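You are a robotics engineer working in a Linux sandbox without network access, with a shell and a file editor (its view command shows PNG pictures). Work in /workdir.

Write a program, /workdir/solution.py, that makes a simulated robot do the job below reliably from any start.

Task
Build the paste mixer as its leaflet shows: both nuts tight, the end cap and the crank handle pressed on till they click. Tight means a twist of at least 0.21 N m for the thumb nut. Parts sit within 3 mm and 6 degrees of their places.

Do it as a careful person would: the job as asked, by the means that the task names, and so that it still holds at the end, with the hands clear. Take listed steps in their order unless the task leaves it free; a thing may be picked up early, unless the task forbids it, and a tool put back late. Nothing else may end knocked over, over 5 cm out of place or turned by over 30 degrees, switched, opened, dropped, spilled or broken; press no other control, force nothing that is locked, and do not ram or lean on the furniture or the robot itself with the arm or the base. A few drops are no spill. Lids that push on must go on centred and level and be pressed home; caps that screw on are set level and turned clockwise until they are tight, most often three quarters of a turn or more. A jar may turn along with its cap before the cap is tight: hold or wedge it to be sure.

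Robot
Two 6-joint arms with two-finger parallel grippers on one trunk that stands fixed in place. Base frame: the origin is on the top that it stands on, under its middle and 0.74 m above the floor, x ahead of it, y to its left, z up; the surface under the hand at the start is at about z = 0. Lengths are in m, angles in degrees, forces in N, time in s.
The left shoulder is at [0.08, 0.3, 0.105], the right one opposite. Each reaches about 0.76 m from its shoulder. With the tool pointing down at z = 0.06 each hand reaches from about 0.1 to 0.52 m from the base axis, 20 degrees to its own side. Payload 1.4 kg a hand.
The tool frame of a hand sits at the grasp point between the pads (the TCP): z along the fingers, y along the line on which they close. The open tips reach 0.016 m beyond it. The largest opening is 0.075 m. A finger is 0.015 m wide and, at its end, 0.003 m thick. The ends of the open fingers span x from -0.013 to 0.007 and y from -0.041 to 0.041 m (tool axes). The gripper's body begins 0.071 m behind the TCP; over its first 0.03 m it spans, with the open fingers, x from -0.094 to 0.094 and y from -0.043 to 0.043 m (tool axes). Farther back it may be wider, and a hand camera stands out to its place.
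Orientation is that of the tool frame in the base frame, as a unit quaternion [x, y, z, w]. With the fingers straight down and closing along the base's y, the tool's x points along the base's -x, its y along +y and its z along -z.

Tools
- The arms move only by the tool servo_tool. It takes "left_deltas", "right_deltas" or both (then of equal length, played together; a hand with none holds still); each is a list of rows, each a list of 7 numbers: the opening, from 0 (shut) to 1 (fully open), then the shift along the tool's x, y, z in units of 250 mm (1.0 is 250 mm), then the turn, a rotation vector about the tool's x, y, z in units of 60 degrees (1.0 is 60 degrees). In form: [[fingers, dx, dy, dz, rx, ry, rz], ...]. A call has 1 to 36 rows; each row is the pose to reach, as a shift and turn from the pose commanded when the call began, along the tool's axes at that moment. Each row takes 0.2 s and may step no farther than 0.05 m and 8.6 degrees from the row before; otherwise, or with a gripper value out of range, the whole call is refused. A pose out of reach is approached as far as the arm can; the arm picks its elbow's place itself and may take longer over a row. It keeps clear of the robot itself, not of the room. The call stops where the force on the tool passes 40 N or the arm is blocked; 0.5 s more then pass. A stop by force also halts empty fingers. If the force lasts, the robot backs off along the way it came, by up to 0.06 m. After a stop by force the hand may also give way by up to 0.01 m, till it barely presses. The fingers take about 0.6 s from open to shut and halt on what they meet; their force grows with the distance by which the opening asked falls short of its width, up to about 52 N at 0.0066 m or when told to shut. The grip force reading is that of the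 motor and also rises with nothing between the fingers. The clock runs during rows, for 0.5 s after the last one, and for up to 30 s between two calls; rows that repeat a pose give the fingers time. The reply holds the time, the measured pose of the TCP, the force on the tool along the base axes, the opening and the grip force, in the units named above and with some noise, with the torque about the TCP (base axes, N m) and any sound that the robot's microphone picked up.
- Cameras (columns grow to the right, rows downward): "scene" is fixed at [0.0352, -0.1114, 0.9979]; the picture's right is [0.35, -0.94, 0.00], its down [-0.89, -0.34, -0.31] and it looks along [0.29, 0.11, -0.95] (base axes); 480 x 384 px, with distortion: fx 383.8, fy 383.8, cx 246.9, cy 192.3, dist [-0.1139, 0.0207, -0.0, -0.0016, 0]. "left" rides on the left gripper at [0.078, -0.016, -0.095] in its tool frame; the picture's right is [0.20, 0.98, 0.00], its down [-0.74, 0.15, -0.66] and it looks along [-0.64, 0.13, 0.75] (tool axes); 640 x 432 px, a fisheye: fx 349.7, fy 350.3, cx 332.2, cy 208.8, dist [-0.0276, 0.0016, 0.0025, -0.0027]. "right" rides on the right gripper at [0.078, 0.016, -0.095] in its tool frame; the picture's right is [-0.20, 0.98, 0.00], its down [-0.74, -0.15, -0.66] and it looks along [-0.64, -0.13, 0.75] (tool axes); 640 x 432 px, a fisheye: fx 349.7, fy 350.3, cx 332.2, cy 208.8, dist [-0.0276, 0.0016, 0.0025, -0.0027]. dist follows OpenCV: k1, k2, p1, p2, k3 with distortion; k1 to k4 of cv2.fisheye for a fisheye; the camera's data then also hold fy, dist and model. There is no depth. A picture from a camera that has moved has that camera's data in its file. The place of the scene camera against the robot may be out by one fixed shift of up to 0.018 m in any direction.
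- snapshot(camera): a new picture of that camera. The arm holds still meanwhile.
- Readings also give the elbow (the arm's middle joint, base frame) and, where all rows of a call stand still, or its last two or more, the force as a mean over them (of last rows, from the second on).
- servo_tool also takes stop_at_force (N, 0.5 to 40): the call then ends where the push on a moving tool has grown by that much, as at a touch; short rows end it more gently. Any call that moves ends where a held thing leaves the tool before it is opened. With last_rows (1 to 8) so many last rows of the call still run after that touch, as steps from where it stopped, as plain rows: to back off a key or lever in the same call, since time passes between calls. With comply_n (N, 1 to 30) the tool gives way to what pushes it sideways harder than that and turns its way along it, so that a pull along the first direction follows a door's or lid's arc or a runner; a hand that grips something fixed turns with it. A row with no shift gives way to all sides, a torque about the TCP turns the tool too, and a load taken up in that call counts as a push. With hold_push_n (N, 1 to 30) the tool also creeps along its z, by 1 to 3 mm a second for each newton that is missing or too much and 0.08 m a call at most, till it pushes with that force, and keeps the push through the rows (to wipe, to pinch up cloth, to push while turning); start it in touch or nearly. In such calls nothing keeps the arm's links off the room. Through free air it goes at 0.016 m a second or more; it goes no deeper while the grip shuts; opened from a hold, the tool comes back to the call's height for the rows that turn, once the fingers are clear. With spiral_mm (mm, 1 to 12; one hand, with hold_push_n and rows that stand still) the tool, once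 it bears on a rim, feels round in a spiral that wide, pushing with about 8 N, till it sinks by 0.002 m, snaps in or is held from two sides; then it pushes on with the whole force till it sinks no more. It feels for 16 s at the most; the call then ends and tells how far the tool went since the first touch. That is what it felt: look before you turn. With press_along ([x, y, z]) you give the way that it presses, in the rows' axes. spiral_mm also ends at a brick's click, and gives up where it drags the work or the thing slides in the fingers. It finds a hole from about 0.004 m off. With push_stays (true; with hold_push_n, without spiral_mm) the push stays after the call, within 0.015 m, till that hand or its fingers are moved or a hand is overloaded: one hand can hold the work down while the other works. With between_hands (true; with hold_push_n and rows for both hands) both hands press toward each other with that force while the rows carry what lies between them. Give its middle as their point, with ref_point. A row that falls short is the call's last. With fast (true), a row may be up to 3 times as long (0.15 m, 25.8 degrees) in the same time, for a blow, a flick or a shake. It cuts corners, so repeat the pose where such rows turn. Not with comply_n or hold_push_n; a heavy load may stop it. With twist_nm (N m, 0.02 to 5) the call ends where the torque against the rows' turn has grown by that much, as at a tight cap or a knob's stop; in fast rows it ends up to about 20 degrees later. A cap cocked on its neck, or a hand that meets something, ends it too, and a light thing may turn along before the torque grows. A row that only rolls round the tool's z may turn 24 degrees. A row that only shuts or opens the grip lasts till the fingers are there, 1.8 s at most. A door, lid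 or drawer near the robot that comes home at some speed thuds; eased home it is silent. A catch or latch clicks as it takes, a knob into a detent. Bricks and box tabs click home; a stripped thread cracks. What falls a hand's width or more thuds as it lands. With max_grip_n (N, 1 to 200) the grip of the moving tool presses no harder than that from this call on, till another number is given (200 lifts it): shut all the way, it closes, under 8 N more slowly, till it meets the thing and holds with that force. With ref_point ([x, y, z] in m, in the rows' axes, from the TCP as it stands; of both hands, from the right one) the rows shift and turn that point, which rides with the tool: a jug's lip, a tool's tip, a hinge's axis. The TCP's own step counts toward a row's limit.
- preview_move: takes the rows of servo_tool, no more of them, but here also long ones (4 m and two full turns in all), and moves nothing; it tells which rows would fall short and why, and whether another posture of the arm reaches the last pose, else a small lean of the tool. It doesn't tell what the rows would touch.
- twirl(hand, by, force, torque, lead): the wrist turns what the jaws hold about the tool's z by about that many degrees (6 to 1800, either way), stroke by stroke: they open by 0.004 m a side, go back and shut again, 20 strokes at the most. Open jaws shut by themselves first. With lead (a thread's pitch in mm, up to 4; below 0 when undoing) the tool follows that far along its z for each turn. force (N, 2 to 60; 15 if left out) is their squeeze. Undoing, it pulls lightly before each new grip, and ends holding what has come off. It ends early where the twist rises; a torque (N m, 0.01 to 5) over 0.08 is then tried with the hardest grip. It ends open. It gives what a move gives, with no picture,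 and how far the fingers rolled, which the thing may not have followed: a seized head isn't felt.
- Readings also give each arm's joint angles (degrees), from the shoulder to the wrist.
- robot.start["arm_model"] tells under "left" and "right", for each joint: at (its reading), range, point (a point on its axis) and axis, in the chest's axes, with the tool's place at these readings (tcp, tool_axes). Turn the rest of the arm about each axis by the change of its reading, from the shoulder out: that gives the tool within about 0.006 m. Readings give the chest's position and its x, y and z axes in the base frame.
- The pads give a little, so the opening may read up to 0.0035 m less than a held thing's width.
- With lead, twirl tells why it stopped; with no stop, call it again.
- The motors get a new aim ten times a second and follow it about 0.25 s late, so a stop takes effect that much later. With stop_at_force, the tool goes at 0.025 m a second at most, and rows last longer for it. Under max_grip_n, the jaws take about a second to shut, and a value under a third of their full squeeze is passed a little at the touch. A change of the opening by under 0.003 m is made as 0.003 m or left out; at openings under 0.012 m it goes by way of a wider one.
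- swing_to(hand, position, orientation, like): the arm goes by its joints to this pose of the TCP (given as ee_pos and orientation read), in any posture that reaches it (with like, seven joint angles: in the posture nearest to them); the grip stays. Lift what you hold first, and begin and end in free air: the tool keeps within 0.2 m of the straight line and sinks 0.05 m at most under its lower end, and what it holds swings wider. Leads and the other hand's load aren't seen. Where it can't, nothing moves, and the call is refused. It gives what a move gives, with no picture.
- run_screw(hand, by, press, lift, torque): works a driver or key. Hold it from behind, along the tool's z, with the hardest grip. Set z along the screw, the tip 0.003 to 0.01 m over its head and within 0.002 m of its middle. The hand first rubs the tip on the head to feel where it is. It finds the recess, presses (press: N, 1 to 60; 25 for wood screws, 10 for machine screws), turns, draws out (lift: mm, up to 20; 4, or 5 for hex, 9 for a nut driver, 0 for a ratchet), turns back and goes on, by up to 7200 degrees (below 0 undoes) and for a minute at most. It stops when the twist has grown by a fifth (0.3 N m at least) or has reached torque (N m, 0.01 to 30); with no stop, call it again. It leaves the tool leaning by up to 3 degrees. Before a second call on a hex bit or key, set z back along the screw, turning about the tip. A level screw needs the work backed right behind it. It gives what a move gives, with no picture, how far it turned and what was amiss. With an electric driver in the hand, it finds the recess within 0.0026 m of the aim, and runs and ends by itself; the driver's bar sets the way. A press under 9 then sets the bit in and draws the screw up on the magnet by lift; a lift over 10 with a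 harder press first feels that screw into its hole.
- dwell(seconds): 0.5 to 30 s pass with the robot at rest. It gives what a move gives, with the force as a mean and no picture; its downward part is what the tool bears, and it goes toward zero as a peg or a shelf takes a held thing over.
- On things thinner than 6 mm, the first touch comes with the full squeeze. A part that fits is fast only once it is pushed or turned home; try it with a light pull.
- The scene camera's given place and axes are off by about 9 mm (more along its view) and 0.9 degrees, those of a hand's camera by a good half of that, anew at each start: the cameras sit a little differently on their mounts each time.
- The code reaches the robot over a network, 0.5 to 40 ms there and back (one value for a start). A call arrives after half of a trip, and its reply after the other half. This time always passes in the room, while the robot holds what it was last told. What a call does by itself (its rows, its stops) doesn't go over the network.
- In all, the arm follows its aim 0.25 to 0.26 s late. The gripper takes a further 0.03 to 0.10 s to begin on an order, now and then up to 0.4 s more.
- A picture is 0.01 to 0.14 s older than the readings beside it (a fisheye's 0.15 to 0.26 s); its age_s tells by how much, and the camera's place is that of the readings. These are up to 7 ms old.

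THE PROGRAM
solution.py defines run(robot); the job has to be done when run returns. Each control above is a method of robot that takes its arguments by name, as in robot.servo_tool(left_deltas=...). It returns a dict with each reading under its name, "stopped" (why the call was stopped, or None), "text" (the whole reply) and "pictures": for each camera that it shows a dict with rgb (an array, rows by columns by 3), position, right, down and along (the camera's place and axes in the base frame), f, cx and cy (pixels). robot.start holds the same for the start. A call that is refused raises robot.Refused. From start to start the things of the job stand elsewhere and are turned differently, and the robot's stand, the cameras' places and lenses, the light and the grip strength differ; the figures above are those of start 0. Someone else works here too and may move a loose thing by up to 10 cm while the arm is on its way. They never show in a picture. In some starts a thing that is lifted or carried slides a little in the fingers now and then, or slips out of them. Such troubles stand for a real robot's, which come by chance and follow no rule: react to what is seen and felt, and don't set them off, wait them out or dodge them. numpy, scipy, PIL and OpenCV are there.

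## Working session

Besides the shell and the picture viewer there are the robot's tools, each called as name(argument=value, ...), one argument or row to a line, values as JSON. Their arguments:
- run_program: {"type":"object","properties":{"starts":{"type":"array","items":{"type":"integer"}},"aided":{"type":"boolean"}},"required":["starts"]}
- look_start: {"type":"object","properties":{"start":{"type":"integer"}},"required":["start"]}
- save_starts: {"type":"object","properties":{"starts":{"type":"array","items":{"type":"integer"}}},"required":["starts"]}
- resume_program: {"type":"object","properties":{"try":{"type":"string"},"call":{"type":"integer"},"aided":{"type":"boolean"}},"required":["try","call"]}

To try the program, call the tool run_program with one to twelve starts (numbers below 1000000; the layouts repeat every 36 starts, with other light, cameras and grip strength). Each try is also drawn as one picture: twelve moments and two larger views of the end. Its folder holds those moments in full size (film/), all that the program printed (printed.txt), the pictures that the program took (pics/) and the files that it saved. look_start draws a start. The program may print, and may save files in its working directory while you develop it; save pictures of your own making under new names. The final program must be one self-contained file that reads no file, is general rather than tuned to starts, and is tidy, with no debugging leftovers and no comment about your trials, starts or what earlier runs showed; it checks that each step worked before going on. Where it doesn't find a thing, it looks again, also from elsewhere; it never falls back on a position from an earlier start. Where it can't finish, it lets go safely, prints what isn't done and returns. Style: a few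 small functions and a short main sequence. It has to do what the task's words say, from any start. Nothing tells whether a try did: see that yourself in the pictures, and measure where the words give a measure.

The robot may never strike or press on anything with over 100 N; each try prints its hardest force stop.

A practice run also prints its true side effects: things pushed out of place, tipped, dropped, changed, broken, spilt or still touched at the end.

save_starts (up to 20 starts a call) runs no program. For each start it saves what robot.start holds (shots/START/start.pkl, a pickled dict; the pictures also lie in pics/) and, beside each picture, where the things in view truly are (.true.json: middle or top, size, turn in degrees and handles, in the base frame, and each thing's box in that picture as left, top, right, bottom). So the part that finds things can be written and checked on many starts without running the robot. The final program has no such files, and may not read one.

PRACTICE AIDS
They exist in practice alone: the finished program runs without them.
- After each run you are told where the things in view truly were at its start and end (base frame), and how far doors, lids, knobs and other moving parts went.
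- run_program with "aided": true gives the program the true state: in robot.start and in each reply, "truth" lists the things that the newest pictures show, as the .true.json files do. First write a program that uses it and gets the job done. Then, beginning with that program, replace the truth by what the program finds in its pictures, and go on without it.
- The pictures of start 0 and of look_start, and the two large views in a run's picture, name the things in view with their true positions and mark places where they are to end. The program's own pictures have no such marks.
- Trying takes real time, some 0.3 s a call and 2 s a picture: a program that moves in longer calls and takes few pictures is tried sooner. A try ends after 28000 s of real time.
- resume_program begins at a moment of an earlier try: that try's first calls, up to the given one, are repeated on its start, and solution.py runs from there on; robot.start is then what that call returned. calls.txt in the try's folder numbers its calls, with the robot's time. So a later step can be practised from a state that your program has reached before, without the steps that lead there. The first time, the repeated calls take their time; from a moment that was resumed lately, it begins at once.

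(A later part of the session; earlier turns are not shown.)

```bash
cd /workdir && sed -n 55,112p src/80_skills.py; cat src/55_find.py
```

```text
            held = inv(part.pose) @ T
    arm.settle(rise(2 * MM) @ part.pose @ held, 1.0 * MM)
    arm.glide(part.pose @ held)
    arm.expect_at(part.pose @ held)
    look(arm)
    match(arm.view, part)
    return held


def grasp(arm, part):
    part.attach(arm.hand)
    arm.load, part.handled, part.fitted, part.trusted = part, True, False, False
    arm.glide(opening=0, max_grip_n=200)


def pick(arm, part, held, aside):
    """Grips the part, which the pads draw to their middle, and lifts it."""
    width, shift = GRIPS[part.name][0] * MM, pose([0, aside, 0])
    held = approach(arm, part, held @ shift, width + 11 * MM + 2 * abs(aside)) @ inv(shift)
    part.local = part.local @ held @ shift @ inv(held)
    arm.way_back = part.pose, inv(held)
    grasp(arm, part)
    note("gripped", part.name, "width %.1f" % (arm.width / MM), "off", show(inv(held) @ inv(part.local))[:3], err(part))  #DEV
    if arm.width > width + 5 * MM:
        let_go(arm)
        find(part)
        raise Setback("the fingers met something wider than the " + part.name)
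    part.loosen(spread([1, 3, 1], [2, 2, 2]) * (1 + abs(aside) / (15 * MM)), arm.pads)
    part.tie(arm.hand, arm.hand.pose @ inv(held), spread([99, 0.5, 99], [3, 99, 9]), arm.pads)
    if part.name == "bowl":
        part.local = inv(held)
    arm.lift(40 * MM)
    check_load(arm)


def check_load(arm):
    """Checks that the part is still in the fingers and looks how. Returns how well the mixer matched."""
    part = arm.load
    before = part.local  #DEV
    mixer = look(arm)
    if arm.empty:
        raise Setback("the %s is not in the fingers" % part.name)
    part.loosen(spread(0.2, 0.4), arm.pads)
    share = 1 if part.name == "bowl" else track(arm.view, [part], {part: spread([3, 0.3, 3], [1, 8, 1])}, arm.pads)
    note("  held %.2f" % share, show(pose(-PAD) @ part.local @ inv(before) @ pose(PAD)), "w %.1f mixer %.2f" % (arm.width / MM, mixer), err(part))  #DEV
    if share < (0.1 if part.name == "small gear" else 0.3) or arm.width > (GRIPS[part.name][0] + 3) * MM:
        raise Setback("the %s sits badly in the fingers" % part.name)
    return mixer


def sight_seat(arm, seat):
    """Looks at the held part and at what it goes on."""
    if check_load(arm) < 0.25:
        find_mixer(arm)
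        raise Setback("the mixer was not where it had been seen")
    if seat.parent.name not in FRAMEWORK:
        seat.parent.loosen(spread([0.3, 0.3, 0], 0.3))
        track(arm.view, [seat.parent], {seat.parent: spread([1.5, 1.5, 0.3], [2, 2, 4 * (seat.parent.name not in ROUND)])})
# ---------------------------------------------------------------- finding things

CELL = 2.5 * MM
MAP_X, MAP_Y = np.arange(-0.06, 0.7, CELL), np.arange(-0.8, 1.1, CELL)


def top_view(views, height):
    """The views' tones on a level plane, against those of the bare table."""
    total, weights = np.zeros((len(MAP_X), len(MAP_Y), 3), np.float32), 1e-3
    coarse = np.dstack(np.meshgrid(MAP_X[::4] + 1.5 * CELL, MAP_Y[::4] + 1.5 * CELL, height, indexing="ij"))
    fine = lambda grid: cv2.resize(np.float32(grid), total.shape[1::-1])
    for view in views:
        points = moved(inv(view.recall()), coarse)
        pixels = fine(view.project(points))
        weight = (sample(view.clear, pixels) * fine(norm(points, axis=-1) ** -6))[..., None]
        total, weights = total + weight * view.tones(pixels), weights + weight
    plan = (total + 1e-3 * tone(GREY)) / weights - tone(GREY)
    table = cv2.medianBlur(np.uint8(np.clip(128 + 200 * plan[::4, ::4], 0, 255)), 15)
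    return plan - np.clip(fine(table) - 128, [-80, -12, -12], [80, 12, 12]).astype(np.float32) / 200


def footprint(solids, T):
    """A filter that answers to the solids' shape, seen from above, on a ground of another colour."""
    reach = max(norm(moved(T, solid.points)[:, :2], axis=1).max() for solid in solids) + 15 * MM
    grid = np.arange(-round(reach / CELL), round(reach / CELL) + 1) * CELL
    points = moved(inv(T), np.dstack(np.meshgrid(grid, grid, 0, indexing="ij")).reshape(-1, 3))
    hits = np.min([solid.hit(moved(inv(T), 5 * UP)[0], points) for solid in solids], 0)
    inside = np.float32(np.isfinite(hits)).reshape(len(grid), -1)
    around = cv2.dilate(inside, np.ones((9, 9))) - cv2.dilate(inside, np.ones((3, 3)))
    return inside / inside.sum() - around / around.sum()


def guesses(body, views, near=None):
    """Poses at rest where the body's colour and size fit, the best first."""
    main, found = body.solids[0], []
    allowed = body.world.area if near is None else np.hypot(MAP_X[:, None] - near[0], MAP_Y - near[1]) < 0.2
    for rest, floor in ((rise(height) @ rest, floor) for height, floor in floors(body) for rest in body.rests):
        middle, tall = pivot(body, rest)[2, 3], rest[2, 2] * np.ptp(main.z)
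        plans = [top_view(views, middle + share * tall) for share in ((-0.35, 0.35) if tall > 25 * MM else (0,))]
        colour = np.maximum(likeness(plans, tone(main.paint) - tone(GREY)).min(0), 0) ** 3 * floor
        symmetric = not lies(rest) and body.name in ROUND + GEARS
        step = np.clip(6 * MM / body.size[0] * 2, 4 * DEG, 20 * DEG)
        poses = spin(np.arange(0, step if symmetric else np.pi, step)) @ rest
        alike = [solid for solid in body.solids if solid.paint == main.paint or solid.paint and lies(rest)]
        answers = np.array([cv2.filter2D(colour, -1, footprint(alike, T), borderType=cv2.BORDER_CONSTANT) for T in poses])
        best = answers.max(0)
        for i, j in np.argwhere((best == cv2.dilate(best, np.ones((15, 15)))) & (best > 0.08) & allowed):
            found.append((best[i, j], pose([MAP_X[i], MAP_Y[j], 0]) @ poses[answers[:, i, j].argmax()]))
    return [T for _, T in sorted(found, key=lambda f: -f[0])]


def plot(bodies):
    """Where the bodies are on the map."""
    mask = np.zeros((len(MAP_X), len(MAP_Y)), np.uint8)
    for body in bodies:
        points = moved(body.pose, np.vstack([body.solids[0].points, body.points]))[:, 1::-1]
        cv2.fillConvexPoly(mask, cv2.convexHull(np.int32((points - [MAP_Y[0], MAP_X[0]]) / CELL + 0.5)), 1)
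    return cv2.dilate(mask, np.ones((3, 3))) > 0


def taken(world, ignore=()):
    return plot(body for body in world.bodies if body.known and body.parent is world and body not in (world.wall, *ignore))


def yielding(body):
    """The body and the loose parts of other colours: it may be where they were, and is not mistaken for them."""
    contrast = lambda part: tone(part.solids[0].paint) - tone(GREY)
    loose = [part for part in body.world.bodies if part.name in GRIPS and not part.fitted]
    return [body] + [part for part in loose if body.handled and likeness(contrast(part), contrast(body)) < 0.4]


def floors(body):
    """The heights at which the body may rest, and where: on the table or, if it can have fallen, on the mixer."""
    plates = [(plate.pose[2, 3] + plate.solids[0].high[2], plot([plate])) for plate in body.world.framework * body.handled]
    return [(0.0, ~taken(body.world, yielding(body)))] + plates


def overlaps(body, T):
    """Whether the body would be inside another one at this pose."""
    vague = body.world.all("obstacle") + body.world.all("leaflet")
    core = body.middle + np.vstack([share * (body.points - body.middle) for share in (0, 0.4, 0.8)])
    return room(body.world, moved(T, core), 0, vague + yielding(body)) < -3.5 * MM


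def lies(T):
    return abs(T[2, 2]) < 0.7


def pivot(body, T):
    """A level frame in the middle of the body's main solid."""
    return pose(moved(T, (body.solids[0].low + body.solids[0].high) / 2)[0])


def lookalikes(body, T):
    """The poses that differ from this one only in small features."""
    count = 12 if lies(T) else 1 + (body.name in ("deck", "cover", "crank"))
    hub = pivot(body, T) if lies(T) else pose(pivot(body, T)[:3, 3], T[:3, :3])
    return hub @ spin(np.arange(count) * 2 * np.pi / count) @ inv(hub) @ T


def lay(body, T, mm, degrees):
    """Supposes that the body is at rest within so much of this pose."""
    if body.name in ROUND and not lies(T):
        degrees = 0
    height, tilt = (6, 3) if body.name in ("deck", "cover") else (0.3, 0.8) if lies(T) else (0.05, 0.03)
    body.put(body.world, T, spread([mm, mm, height], [tilt, tilt, degrees]), pivot(body, T))
    body.loosen(spread(0, [0, 0, 7 * (body.name in GEARS and lies(T))]))
    body.known = True


def best_views(body, views, count):
    """The views that show most of the body."""
    def worth(view):
        points = moved(inv(view.recall()) @ body.pose, body.solids[0].points[::7])
        return np.mean(sample(view.clear, view.project(points)[None])[0] / norm(points, axis=1))
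    return [view for view in sorted(views, key=worth, reverse=True)[:count] if worth(view) > 0.3]


def gleam(view, body):
    """How uneven the picture is where the body's bare steel should be; 1 where that cannot be seen."""
    camera = view.recall()
    points = moved(body.pose, np.vstack([solid.points for solid in body.solids if not solid.paint]))
    points = points[::len(points) // 150 + 1]
    pixels = view.project(moved(inv(camera), points))[None]
    seen = backdrop(body.world, camera[:3, 3], points, [body])[0] & (sample(view.clear, pixels)[0] > 0)
    odd = (view.tones(pixels)[0] - tone(backdrop(body.world, camera[:3, 3], points)[1]))[seen]
    return np.median(norm(odd - np.median(odd, 0), axis=1)) if seen.mean() > 0.5 else 1.0


def hole_on_top(view, cap):
    """Whether the view shows a hole where the cap should be closed."""
    top = inv(view.recall()) @ cap.pose @ rise(cap.size[2])
    rings = np.multiply.outer([1.5 * MM, 5.8 * MM], turn(2, np.arange(6.0))[..., 0])
    inner, outer = np.median(view.tones(view.project(moved(top, rings))), 1)
    return unit(top[:3, 3]) @ top[:3, 2] < -0.35 and inner[0] < outer[0] - 0.14


def trial(body, T, views):
    """How well the body fits the views near this pose, and the fitted pose. The belief stays as it was."""
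    saved = body.world.saved()
    lay(body, T, 4, np.clip(0.4 / body.size[0], 3, 10))
    views = best_views(body, views, 4)
    first = [match(view, body, 0.35)[0] for view in views[:3]]
    score = 0.0
    if max(first, default=0) > 0.4:
        lay(body, body.pose, 0.7, 2)
        matches = np.array([match(view, body) for view in views])
        score = pooled(matches) * min(1, matches[:, 1].sum() / 120)
        if body.name in ("deck", "beater"):
            score *= np.clip(min(gleam(view, body) for view in views) / 0.05, 0.05, 1) ** 0.2
        if body.name == "cap":
            score *= 0.82 ** (lies(T) + 2 * sum(hole_on_top(view, body) for view in views))
    T = body.pose
    body.world.restore(saved)
    return 0.0 if overlaps(body, T) else score, T


def locate(body, views, near=None):
    """Searches the views for a loose body, and returns how well it matched. A poor match is only suspected."""
    body.known, best, found = False, 0.0, body.pose
    possible = [T for T in guesses(body, views, near)[:60] if not all(overlaps(body, U) for U in lookalikes(body, T))]
    for guess in possible[:16]:
        if best < 0.8 or norm(pivot(body, guess) - pivot(body, found)) < 25 * MM:
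            score, T = trial(body, guess, views)
            others = [trial(body, U, views) for U in lookalikes(body, T if score > 0.3 else guess)[1:] if score > 0.3 or lies(T)]
            best, found = max((best, found), (score, T), *others, key=lambda result: result[0])
    note("locate", body.name, round(best, 2), None if found is None else (found[:3, 3] / MM, lies(found)))  #DEV
    lay(body, found, 2, 3)
    body.known = best > 0.6
    for view in best_views(body, views, 6 * body.known):
        match(view, body)
    return best * body.known


def tell_apart(twins, views):
    """Locates two parts that look alike in either order, and keeps the better outcome."""
    world = twins[0].world
    before, outcomes = world.saved(), []
    for order in (twins, twins[::-1]):
        world.restore(before)
        outcomes.append((sum(locate(body, views) for body in order), world.saved()))
    world.restore(max(outcomes, key=lambda outcome: outcome[0])[1])


def sight_square(view, part):
    """Tells how the square of a gear or beater is turned, by the edges in the picture that run along its own."""
    square, count = SQUARES[part.name]
    options, scores = part.pose @ spin(np.arange(count) * np.pi / 2 / count), np.r_[0.08, np.zeros(count - 1)]
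    for k, T in enumerate(inv(view.recall()) @ options):
        seen = np.einsum("nij,nj->ni", square.faces, inv(T)[:3, 3] - square.points).max(1) > 0
        at, ahead = (view.project(moved(T, (square.points + d)[seen])) for d in (0, square.tangents))
        run, around = 1.5 * unit(ahead - at), at + np.indices((3, 3)).reshape(2, -1).T[:, None] - 1
        across, along = (norm(view.tones(around + d) - view.tones(around - d), axis=-1) for d in (run[:, ::-1] * [1, -1], run))
        scores[k] += np.mean((across - along) / (across + along + 0.05), 1).max()
    note("  square", ["%.2f" % s for s in scores], "CHANGED" * bool(scores.argmax()))  #DEV
    part.recast(options[scores.argmax()])


def sight_crank(view, handle, seat):
    """The crank turns freely, so it is looked for round its shaft, with the handle on its pin."""
    world, crank, drive = handle.world, seat.parent, seat.parent.parent
    before, hub = world.saved(), pose(drive.local[:3, 3])
    best = 0.5, before
    for angle in np.radians(np.arange(-90, 91, 6)):
        world.restore(before)
        drive.local = hub @ spin(angle) @ inv(hub) @ drive.local
        drive.loosen(spread(0, [0.5, 0.5, 3]))
        crank.loosen(spread(0.3, [1.5, 2, 0]))
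        handle.put(crank, seat.pose @ rise(max(seat.offset(handle)[2], 0)), spread([0.7, 0.7, 1.5], [1, 1, 0]))
        share = pooled([match(view, body, 0.4) for body in (crank, handle)])
        best = max(best, (share, world.saved()), key=lambda outcome: outcome[0])
    world.restore(best[1])
    note("  crank %.2f" % best[0], show(inv(world.all("base")[0].pose) @ crank.pose), err(crank))  #DEV


def sight_rim(view, bowl, seat):
    """Finds the bowl near its seat by its rim, which is a dark ring when seen from straight above."""
    for body in bowl.world.framework:
        match(view, body)
    shifts = np.dstack(np.meshgrid(*2 * [np.arange(-7, 7.1, 0.25)], 0)).reshape(-1, 1, 3) * MM
    rims = moved(seat.pose, shifts + turn(2, np.radians(np.arange(0, 360, 2))) @ [54.7 * MM, 0, 47 * MM])
    seen = np.all([backdrop(bowl.world, view.recall()[:3, 3], rim, [bowl])[0] for rim in rims[[0, -1]]], 0)
    pixels = view.project(moved(inv(view.recall()), rims))
    brightness = view.tones(pixels)[..., 0] @ (sample(view.clear, pixels).min(0) * seen)
    bowl.put(seat.parent, seat.pose @ pose(shifts[brightness.argmin(), 0]), spread(0.5, 0.3))
```

```bash
cd /workdir && cat src/50_vision.py src/70_look.py
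```

```text
# ---------------------------------------------------------------- seeing

OPPONENT = np.float32([[0.15, 0.15, 0.15], [1, -1, 0], [0.45, 0.45, -0.9]])


def tone(rgb):
    """Brightness, redness and yellowness on a log scale, where light and colour cast only add a constant."""
    return np.log(np.float32(rgb) + 12) @ OPPONENT.T


def sample(image, pixels):
    return cv2.remap(image, np.float32(pixels), None, cv2.INTER_LINEAR, borderMode=cv2.BORDER_REPLICATE)


def likeness(seen, expected):
    """1 where a step in tone is the expected one, 0 where there is none, below 0 where it is the reverse."""
    dot = lambda a, b: np.einsum("...c,...c->...", a, b)
    return 2 * dot(seen, expected) / (dot(seen, seen) + dot(expected, expected))


def unclipped(rgb):
    """Gives back to pixels at the top of the camera's range what a pale, warm thing in strong light has lost there."""
    glare = np.clip((np.float32(rgb[..., :2].min(-1, keepdims=True)) - 243) / 12, 0, 1)
    return np.uint16(rgb * (1 + glare * np.float32([0.3, 0.27, 0.08])))


class View:
    """A picture of a hand camera, with the arm's readings at that time."""

    def __init__(self, arm, picture):
        self.arm, self.reading, self.width = arm, arm.reading, arm.width
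        self.focal, self.axis = np.array([picture["f"], picture["fy"]]), np.array([picture["cx"], picture["cy"]])
        self.lens = np.r_[picture["dist"][::-1], 1]
        self.rgb = unclipped(np.ascontiguousarray(picture["rgb"]))
        self.soft = cv2.GaussianBlur(self.rgb, (0, 0), 0.8)
        self.clear = np.uint8(self.shows(np.indices(self.rgb.shape[1::-1]).T)).copy()
        for body in arm.fingers:
            points = np.vstack([solid.points for solid in body.solids])
            pixels = np.int32(self.project(moved(inv(arm.camera.local) @ body.local, points)))
            for z in np.arange(-0.06, 0.02, 0.01):
                cv2.fillConvexPoly(self.clear, cv2.convexHull(pixels[np.abs(points[:, 2] - z) < 0.009]), 0)
        rail = np.c_[np.full(9, 0.01), np.linspace(-0.08, 0.08, 9), np.full(9, -0.055)]
        rail = self.project(moved(inv(arm.camera.local), rail))
        cv2.fillPoly(self.clear, [np.int32(np.vstack([rail, rail[::-1] + [0, 300]]))], 0)
        self.clear = cv2.erode(self.clear, np.ones((9, 9)))
        self.gain = np.float32(GREY / (np.median(self.rgb[self.clear > 0][::50], 0) + 1))

    def tones(self, pixels):
        return tone(sample(self.soft, pixels) * self.gain)

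    def recall(self):
        self.arm.assume(self.reading, self.width)
        return self.arm.camera.pose

    def project(self, points):
        out = np.hypot(points[..., 0], points[..., 1]) + 1e-12
        angle = np.arctan2(out, points[..., 2])
        bent = angle * np.polyval(self.lens, np.minimum(angle, 1.3) ** 2)
        return points[..., :2] * (bent / out)[..., None] * self.focal + self.axis

    def shows(self, pixels, border=5):
        inside = (pixels > border) & (pixels < np.array(self.rgb.shape[1::-1]) - border)
        return inside.all(-1) & (norm((pixels - self.axis) / self.focal, axis=-1) < 0.98)


class Outline:
    """The edges of a body that a view ought to show, each with the step in tone across it."""

    def __init__(self, view, body, solids=None):
        camera, T = view.recall(), body.pose
        self.view, self.base = view, inv(camera) @ T
        solids = [solid for solid in solids or body.solids if solid.paint]
        pieces = [solid.outline(inv(self.base)[:3, 3]) for solid in solids]
        points, tangents, normals = (np.vstack(a) for a in zip(*pieces))
        paints = np.repeat([solid.paint for solid in solids], [len(p[0]) for p in pieces], 0)
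        pixels, ahead, beside = (view.project(moved(self.base, points + d)) for d in (0, tangents, 0.1 * MM * normals))
        clear, behind = backdrop(body.world, camera[:3, 3], moved(T, points + 0.6 * MM * normals))
        steps = tone(paints) - tone(behind)
        keep = clear & view.shows(pixels) & (norm(steps, axis=1) > 0.1)
        across = unit((ahead - pixels)[:, ::-1] * [1, -1])
        across *= np.sign(np.sum(across * (beside - pixels), 1, keepdims=True))
        self.points, self.across, self.steps = points[keep], across[keep], steps[keep]
        self.lengths = np.minimum(norm(ahead - pixels, axis=1), 6)[keep]
        self.length = self.lengths.sum()

    def placed(self, twist):
        """The points' pixels once the body has moved by a twist, and how they follow a further one."""
        twists = twist + np.vstack([np.zeros(6), 1e-5 * np.eye(6)])
        pixels = self.view.project(moved(self.base @ from_twist(twists), self.points))
        return pixels[0], (pixels[1:] - pixels[0]) / 1e-5

    def search(self, doubt):
        """The best of many poses within the doubt, found by narrowing in on the good ones."""
        values, vectors = np.linalg.eigh(doubt)
        root = (vectors * np.sqrt(np.abs(values))).T
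        some = np.searchsorted(np.cumsum(self.lengths), (np.arange(90) + 0.5) / 90 * self.length)
        best, scatter = np.zeros(6), 2.25 * np.eye(6)
        for _ in range(8):
            pixels, J = self.placed(best @ root)
            pixels, J, across = pixels[some], np.tensordot(root, J[:, some], 1), self.across[some]
            slide = np.einsum("knc,nc->nk", J, across)
            reach = np.sqrt(np.mean(np.sum(slide @ scatter * slide, 1)))
            if reach < 1.2:
                break
            tries = RANDOM.multivariate_normal(np.zeros(6), scatter, 300)
            at, apart = pixels + np.tensordot(tries, J, 1), np.clip(reach / 3, 1.5, 12) * across
            seen = self.view.tones(at - apart) - self.view.tones(at + apart)
            scores = likeness(seen, self.steps[some]).mean(1) - 0.004 * np.sum((best + tries) ** 2, 1)
            good = tries[np.argsort(-scores)[:24]]
            best, scatter = best + good[:8].mean(0), np.cov(good.T) + 0.02 * scatter
        return best @ root

    def edges(self, pixels, reach):
        """How far out from each pixel its edge lies, and whether there is one."""
        offsets = np.arange(-reach - 3, reach + 3.1, 0.5)
        colours = sample(self.view.rgb, pixels[:, None] + offsets[:, None] * self.across[:, None]) * self.view.gain
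        tones = tone(gaussian_filter1d(colours, 1.2, axis=1))
        steps = tones[:, 3:-9] - tones[:, 9:-3]
        strength = np.einsum("nkc,nc->nk", steps, unit(self.steps))
        rows, peak = np.arange(len(pixels)), (strength * (1 - 0.3 * (offsets[6:-6] / reach) ** 2)).argmax(1)
        window = colours[rows[:, None], peak[:, None] + np.arange(13)] @ OPPONENT.T
        profile = np.einsum("nkc,nc->nk", window, window[:, -4:].mean(1) - window[:, :4].mean(1))
        slope = np.maximum(gaussian_filter1d(profile, 1, axis=1, order=1), 0) ** 2 + 1e-9
        out = offsets[peak] + slope @ np.arange(13) / slope.sum(1) / 2 + 0.4 * norm(self.steps[:, 1:], axis=1)
        return out, (likeness(steps[rows, peak], self.steps) > 0.3) & (np.abs(out) < reach)

    def fit(self, doubt):
        """Lays the outline on the picture's edges and returns the share of it that found one."""
        if self.length < 25:
            return 0.0
        twist = self.search(doubt)
        for reach in (4, 3, 2.5):
            pixels, J = self.placed(twist)
            out, found = self.edges(pixels, reach)
            A = np.einsum("knc,nc->nk", J, self.across)
            wanted = out + A @ twist
            for _ in range(3):
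                weights = found * self.lengths / (1 + (out / (reach / 4)) ** 2) ** 2 * 60 / (self.length + 150)
                swell = weights / (weights.sum() + 0.35**-2)
                B = (A - swell @ A).T * weights
                self.information, self.pull = B @ A, B @ wanted
                twist = np.linalg.solve(np.eye(6) + doubt @ self.information, doubt @ self.pull)
                out = wanted - A @ twist
                out -= swell @ out
        self.twist, self.good = twist, found & (np.abs(out) < 1.0)  #DEV
        return self.lengths @ (found & (np.abs(out) < 1.0)) / self.length


def backdrop(world, eye, points, ignore=()):
    """Whether the eye sees each point, and the paint of what lies behind it."""
    (front, depth), paint = np.full((2, len(points)), np.inf), np.tile(GREY, (len(points), 1))
    rays = unit(points - eye)
    for body in world.bodies:
        if body.known and body not in ignore:
            to_body = inv(body.pose)
            origin = moved(to_body, eye)[0]
            toward = (body.middle - origin) @ to_body[:3, :3]
            near = np.flatnonzero(toward @ toward - np.maximum(rays @ toward, 0) ** 2 < body.size @ body.size / 4)
            for solid in body.solids if len(near) else []:
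                hit = solid.hit(origin, moved(to_body, points[near]))
                front[near], first = np.minimum(front[near], hit), hit < depth[near]
                if solid.paint:
                    depth[near[first]], paint[near[first]] = hit[first], solid.paint
    return (1 - front) * norm(points - eye, axis=1) < 4 * MM, paint


def match(view, body, least=0.5):
    """Corrects the belief by how the view shows the body. Returns the outline's matched share and its length."""
    outline = Outline(view, body)
    share = outline.fit(body.doubt(view.arm.camera)) / FAINT.get(body.name, 1)
    if share > least:
        trust = 0.02 if body.name == "bowl" else 1
        body.world.update(body.against(view.arm.camera), trust * outline.information, trust * outline.pull)
    return share, outline.length


def pooled(matches):
    """The matched share of several outlines together."""
    share, length = np.reshape(matches, (-1, 2)).T
    return share @ length / (length.sum() + 1)


def track(view, bodies, jolts, axes=None, enough=0.5):
    """Matches bodies where frames may have had jolts; these are believed only if they halve a large misfit."""
    world = view.arm.world
    before = world.saved()
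    calm = pooled([match(view, body) for body in bodies])
    best = calm, world.saved()
    for _ in range(2 * (calm < enough)):
        world.restore(before)
        for scale in (1, 0.25):
            for frame, jolt in jolts.items():
                frame.loosen(scale * jolt, axes)
            share = pooled([match(view, body, 0.35) for body in bodies])
        if min(share, 1) > max(best[0], (1 + calm) / 2):
            note("  jolt", bodies[0].name, "%.2f -> %.2f" % (best[0], share))  #DEV
            best = share, world.saved()
    world.restore(best[1])
    return best[0]
# ---------------------------------------------------------------- looking

SWEEP = ([(yaw, -35, 108, 84, 0, 0) for yaw in (25, 0, -25, -50)]
         + [(-10, -25, 100, 84, -25, roll) for roll in (-45, -90)]
         + [(yaw, -25, 100, 84, 25, -90) for yaw in (-25, 5, 35, 65, 95)]
         + [(yaw, 12, 70, 80, -25, 90) for yaw in (20, 0, -20, -40, -60)]
         + [(-65, -15, 95, 84, -20, 100)])


def sweep(arm, stray, earlier=()):
    """Pictures of the whole table from high above, but for those taken earlier. The arm strays by so many degrees."""
    views = []
    arm.other.park()
    arm.opening = 20 * MM
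    for yaw, *others in SWEEP:
        goal = np.radians([yaw + RANDOM.uniform(-stray, stray), *others]) * arm.mirror
        fresh = all(view.arm is not arm or norm(view.reading - goal) > 10 * DEG for view in earlier)
        if fresh and arm.room(arm.pose_at(goal)) > 19 * MM:
            arm.travel(goal)
            views.append(arm.snap())
    arm.park()
    return views


def sight_fingers(arm):
    """Finds how the camera sits on the hand, from the fingers against the wall."""
    arm.follow([np.radians([0, 5, 70, 75, 0, 0]), np.radians([-10, -40, 90, 50, 0, 0]) * arm.mirror])
    for opening in (75, 50, 28):
        arm.glide(opening=opening * MM)
        view = arm.snap()
        shares = [match(view, finger)[0] for finger in arm.fingers]
        note("fingers", np.round(shares, 2))  #DEV
    arm.park()


def add_obstacle(world, solids, T=np.eye(4)):
    obstacle = Body(world, "obstacle", solids, known=True)
    obstacle.local = T
    return obstacle


def landmark(body, views, doubt, near=None):
    """Finds a large thing that lies across in front of the robot."""
    world, before = body.world, body.world.saved()
    across = [T @ spin(np.pi * (T[1, 0] > 0)) for T in guesses(body, views, near) if abs(T[0, 0]) < 0.6][:3]
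    best = 0.6, before
    for T in (T @ pose([slide * doubt * MM, 0, 0]) for slide in (0, -2, 2, -4, 4) for T in across):
        if best[0] < 0.8:
            world.restore(before)
            lay(body, T, doubt, 5)
            shares = [match(view, body)[0] for view in best_views(body, views, 20)]
            note(body.name, np.round(shares, 2))  #DEV
            best = max(best, (np.median(shares[:8] or 0), world.saved()), key=lambda outcome: outcome[0])
    world.restore(best[1])
    world.now()
    if best[1] is before:
        raise Setback("the %s is nowhere to be seen" % body.name)


def side_wall(views, nearest):
    """How far to the left the dark line runs where table and wall meet."""
    strip = cv2.GaussianBlur(top_view(views, 0)[np.abs(MAP_X - 0.35) < 0.2, :, 0], (0, 0), 2)
    profile = np.median(cv2.erode(strip, np.ones((1, 5))), 0)
    return max(nearest, MAP_Y[np.where(np.abs(MAP_Y - nearest - 0.1) < 0.1, profile, np.inf).argmin()])


def map_clutter(world, views):
    """Notes whatever else of wood or copper stands about."""
    plan = top_view(views, 12 * MM)
    known = np.uint8(taken(world))
    brown = np.uint8(likeness(plan[..., 1:], (tone(WOOD) - tone(GREY))[1:]) > 0.75) & ~known
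    fringe = cv2.dilate(known, np.ones((9, 9)))
    tall = cv2.morphologyEx(brown, cv2.MORPH_OPEN, np.ones((13, 13)))
    for mask, height in ((tall, 100), (brown & ~cv2.dilate(tall, np.ones((9, 9))), 12)):
        for contour in cv2.findContours(mask, cv2.RETR_EXTERNAL, cv2.CHAIN_APPROX_SIMPLE)[0]:
            if np.ptp(contour, axis=0).max() * CELL > 45 * MM and not fringe[contour[..., 1], contour[..., 0]].all():
                add_obstacle(world, [Solid(GLOSS, [0, height], (contour[:, 0, ::-1] * CELL + [MAP_X[0], MAP_Y[0]]) / MM)])


def survey(world, stray):
    """Calibrates both arms on the mixer's base, then finds the walls and the parts."""
    base, leaflet = world.all("base")[0], world.all("leaflet")[0]
    base.known = False
    for arm in world.arms:
        sight_fingers(arm)
    views = [view for arm in world.arms for view in sweep(arm, stray)]
    landmark(base, views, 15)
    base.fitted = True
    landmark(leaflet, views, 30, base.centre + [0.3, 0, 0])
    left = side_wall(views, leaflet.centre[1] + 0.5)
    world.wall.local[1, 3], world.area = left - 0.01, (MAP_Y < left - 0.03) & (MAP_Y > left - 1.13)
    add_obstacle(world, WALL, pose([leaflet.centre[0] + 0.1, 0, 0]))
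    world.now()
    for view in sweep(world.arms[0], 0, views):
        match(view, base)
        views.append(view)
    twins = world.all("cap") + world.all("bush")
    for body in world.bodies:
        if not body.known and body not in twins:
            locate(body, views)
    tell_apart(twins, views)
    map_clutter(world, views)
    world.bare = world.area & ~plot(world.all("deck") + world.all("cover"))
    world.now()


def look(arm):
    """Takes a picture and matches the mixer, which may have been nudged. Returns the matched share."""
    mixer, view = arm.world.framework, arm.snap()
    in_sight = sum(Outline(view, body).length for body in mixer) > 200
    jolts = {mixer[0]: spread([2, 2, 0], [0, 0, 1]), arm.hand: spread([2, 2, 1], 0.6)}
    share = track(view, mixer, jolts, enough=0.5 * in_sight)
    return share if in_sight else 1.0


def viewpoints(arm, place, distance, steepest=10, flattest=60):
    """Joint angles from which the camera has a free sight of a place, the nearest first."""
    count = 3000
    T = pointing(0 * UP, RANDOM.uniform(-np.pi, np.pi, count), RANDOM.uniform(-35, 45, count) * DEG)
    T = T @ spin(RANDOM.uniform(-50, 50, count) * DEG, 0)
    eye, spot = np.moveaxis(moved(T @ arm.camera.local, np.array([0 * UP, distance * unit(np.array([0, -0.27, 1]))])), 1, 0)
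    T[:, :3, 3] += place - spot
    q, slope = arm.reading_for(T), np.arccos((eye - spot)[:, 2] / distance) / DEG
    good = np.flatnonzero((slack(q) > 3 * DEG) & (fold(q) > 0) & (slope > steepest) & (slope < flattest))[:150]
    good = good[arm.room(T[good]) > 15 * MM]
    good = good[np.argsort(norm(q[good] - arm.reading, axis=1))]
    return q[good], (place + eye - spot)[good]


def views_of(arm, place, distance, count, ignore=(), **slopes):
    """Pictures of a place from different sides."""
    views, (options, eyes) = [], viewpoints(arm, place, distance, **slopes)
    while len(views) < count and len(options):
        apart = 0.0
        if backdrop(arm.world, eyes[0], 0.9 * place + 0.1 * eyes[:1], (arm.hand, *arm.fingers, *ignore))[0][0]:
            arm.other.park()
            arm.travel(options[0])
            views.append(arm.snap())
            apart = 0.5 * distance
        others = norm(eyes - eyes[0], axis=1) > apart
        options, eyes = options[others], eyes[others]
    return views


def view_from_above(body):
    arm = body.world.nearest_arm(body.centre)
    for distance, viewer in ((0.2, arm), (0.25, arm), (0.25, arm.other), (0.28, arm)):
        for view in views_of(viewer, body.centre, distance, 1, arm.world.bodies, steepest=0, flattest=10):
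            return view
    raise Setback("no camera gets above the " + body.name)


def find_mixer(arm):
    base = arm.world.all("base")[0]
    views = views_of(arm, base.centre * [1, 1, 0], 0.36, 4, arm.world.bodies, flattest=45)
    landmark(base, views, 15, base.centre)


def look_for(part, place, distance):
    """Searches for the part round a place or, given none, all over the table."""
    if place is None:
        views = [view for arm in part.world.arms for view in sweep(arm, 8)]
    else:
        arm = part.world.nearest_arm(place)
        arm.other.park()
        views = views_of(arm, place, distance, 3, [part], steepest=20 if part.known else 10, flattest=45)
    if views:
        locate(part, views, place)
        part.world.now()
    return part.known


def look_closer(part):
    """Tells whether closer looks agree on where the part is."""
    for _ in range(3):
        before = part.centre
        if not look_for(part, before, 0.19) or norm(part.centre - before) < 7 * MM:
            return part.known
    part.known = False
    return False


def find(part):
    """Looks for a part that is not where it was thought: near that place, behind the stand, on the mixer, all over."""
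    world, before = part.world, part.centre
    places = [before * [1, 1, 0] + 20 * MM * UP] if norm(before[:2]) > 50 * MM else []
    places += [stand.centre + [0.07, 0, 0] for stand in world.all("stand") if stand.known]
    places += [base.centre * [1, 1, 2] for base in world.all("base") if part.handled]
    part.known = part.fitted = False
    if not any(look_for(part, place, 0.26) and (not part.handled or look_closer(part)) for place in places + [None]):
        raise Setback("the %s is nowhere to be seen" % part.name)
    part.trusted = norm(part.centre - before) < 6 * MM
```

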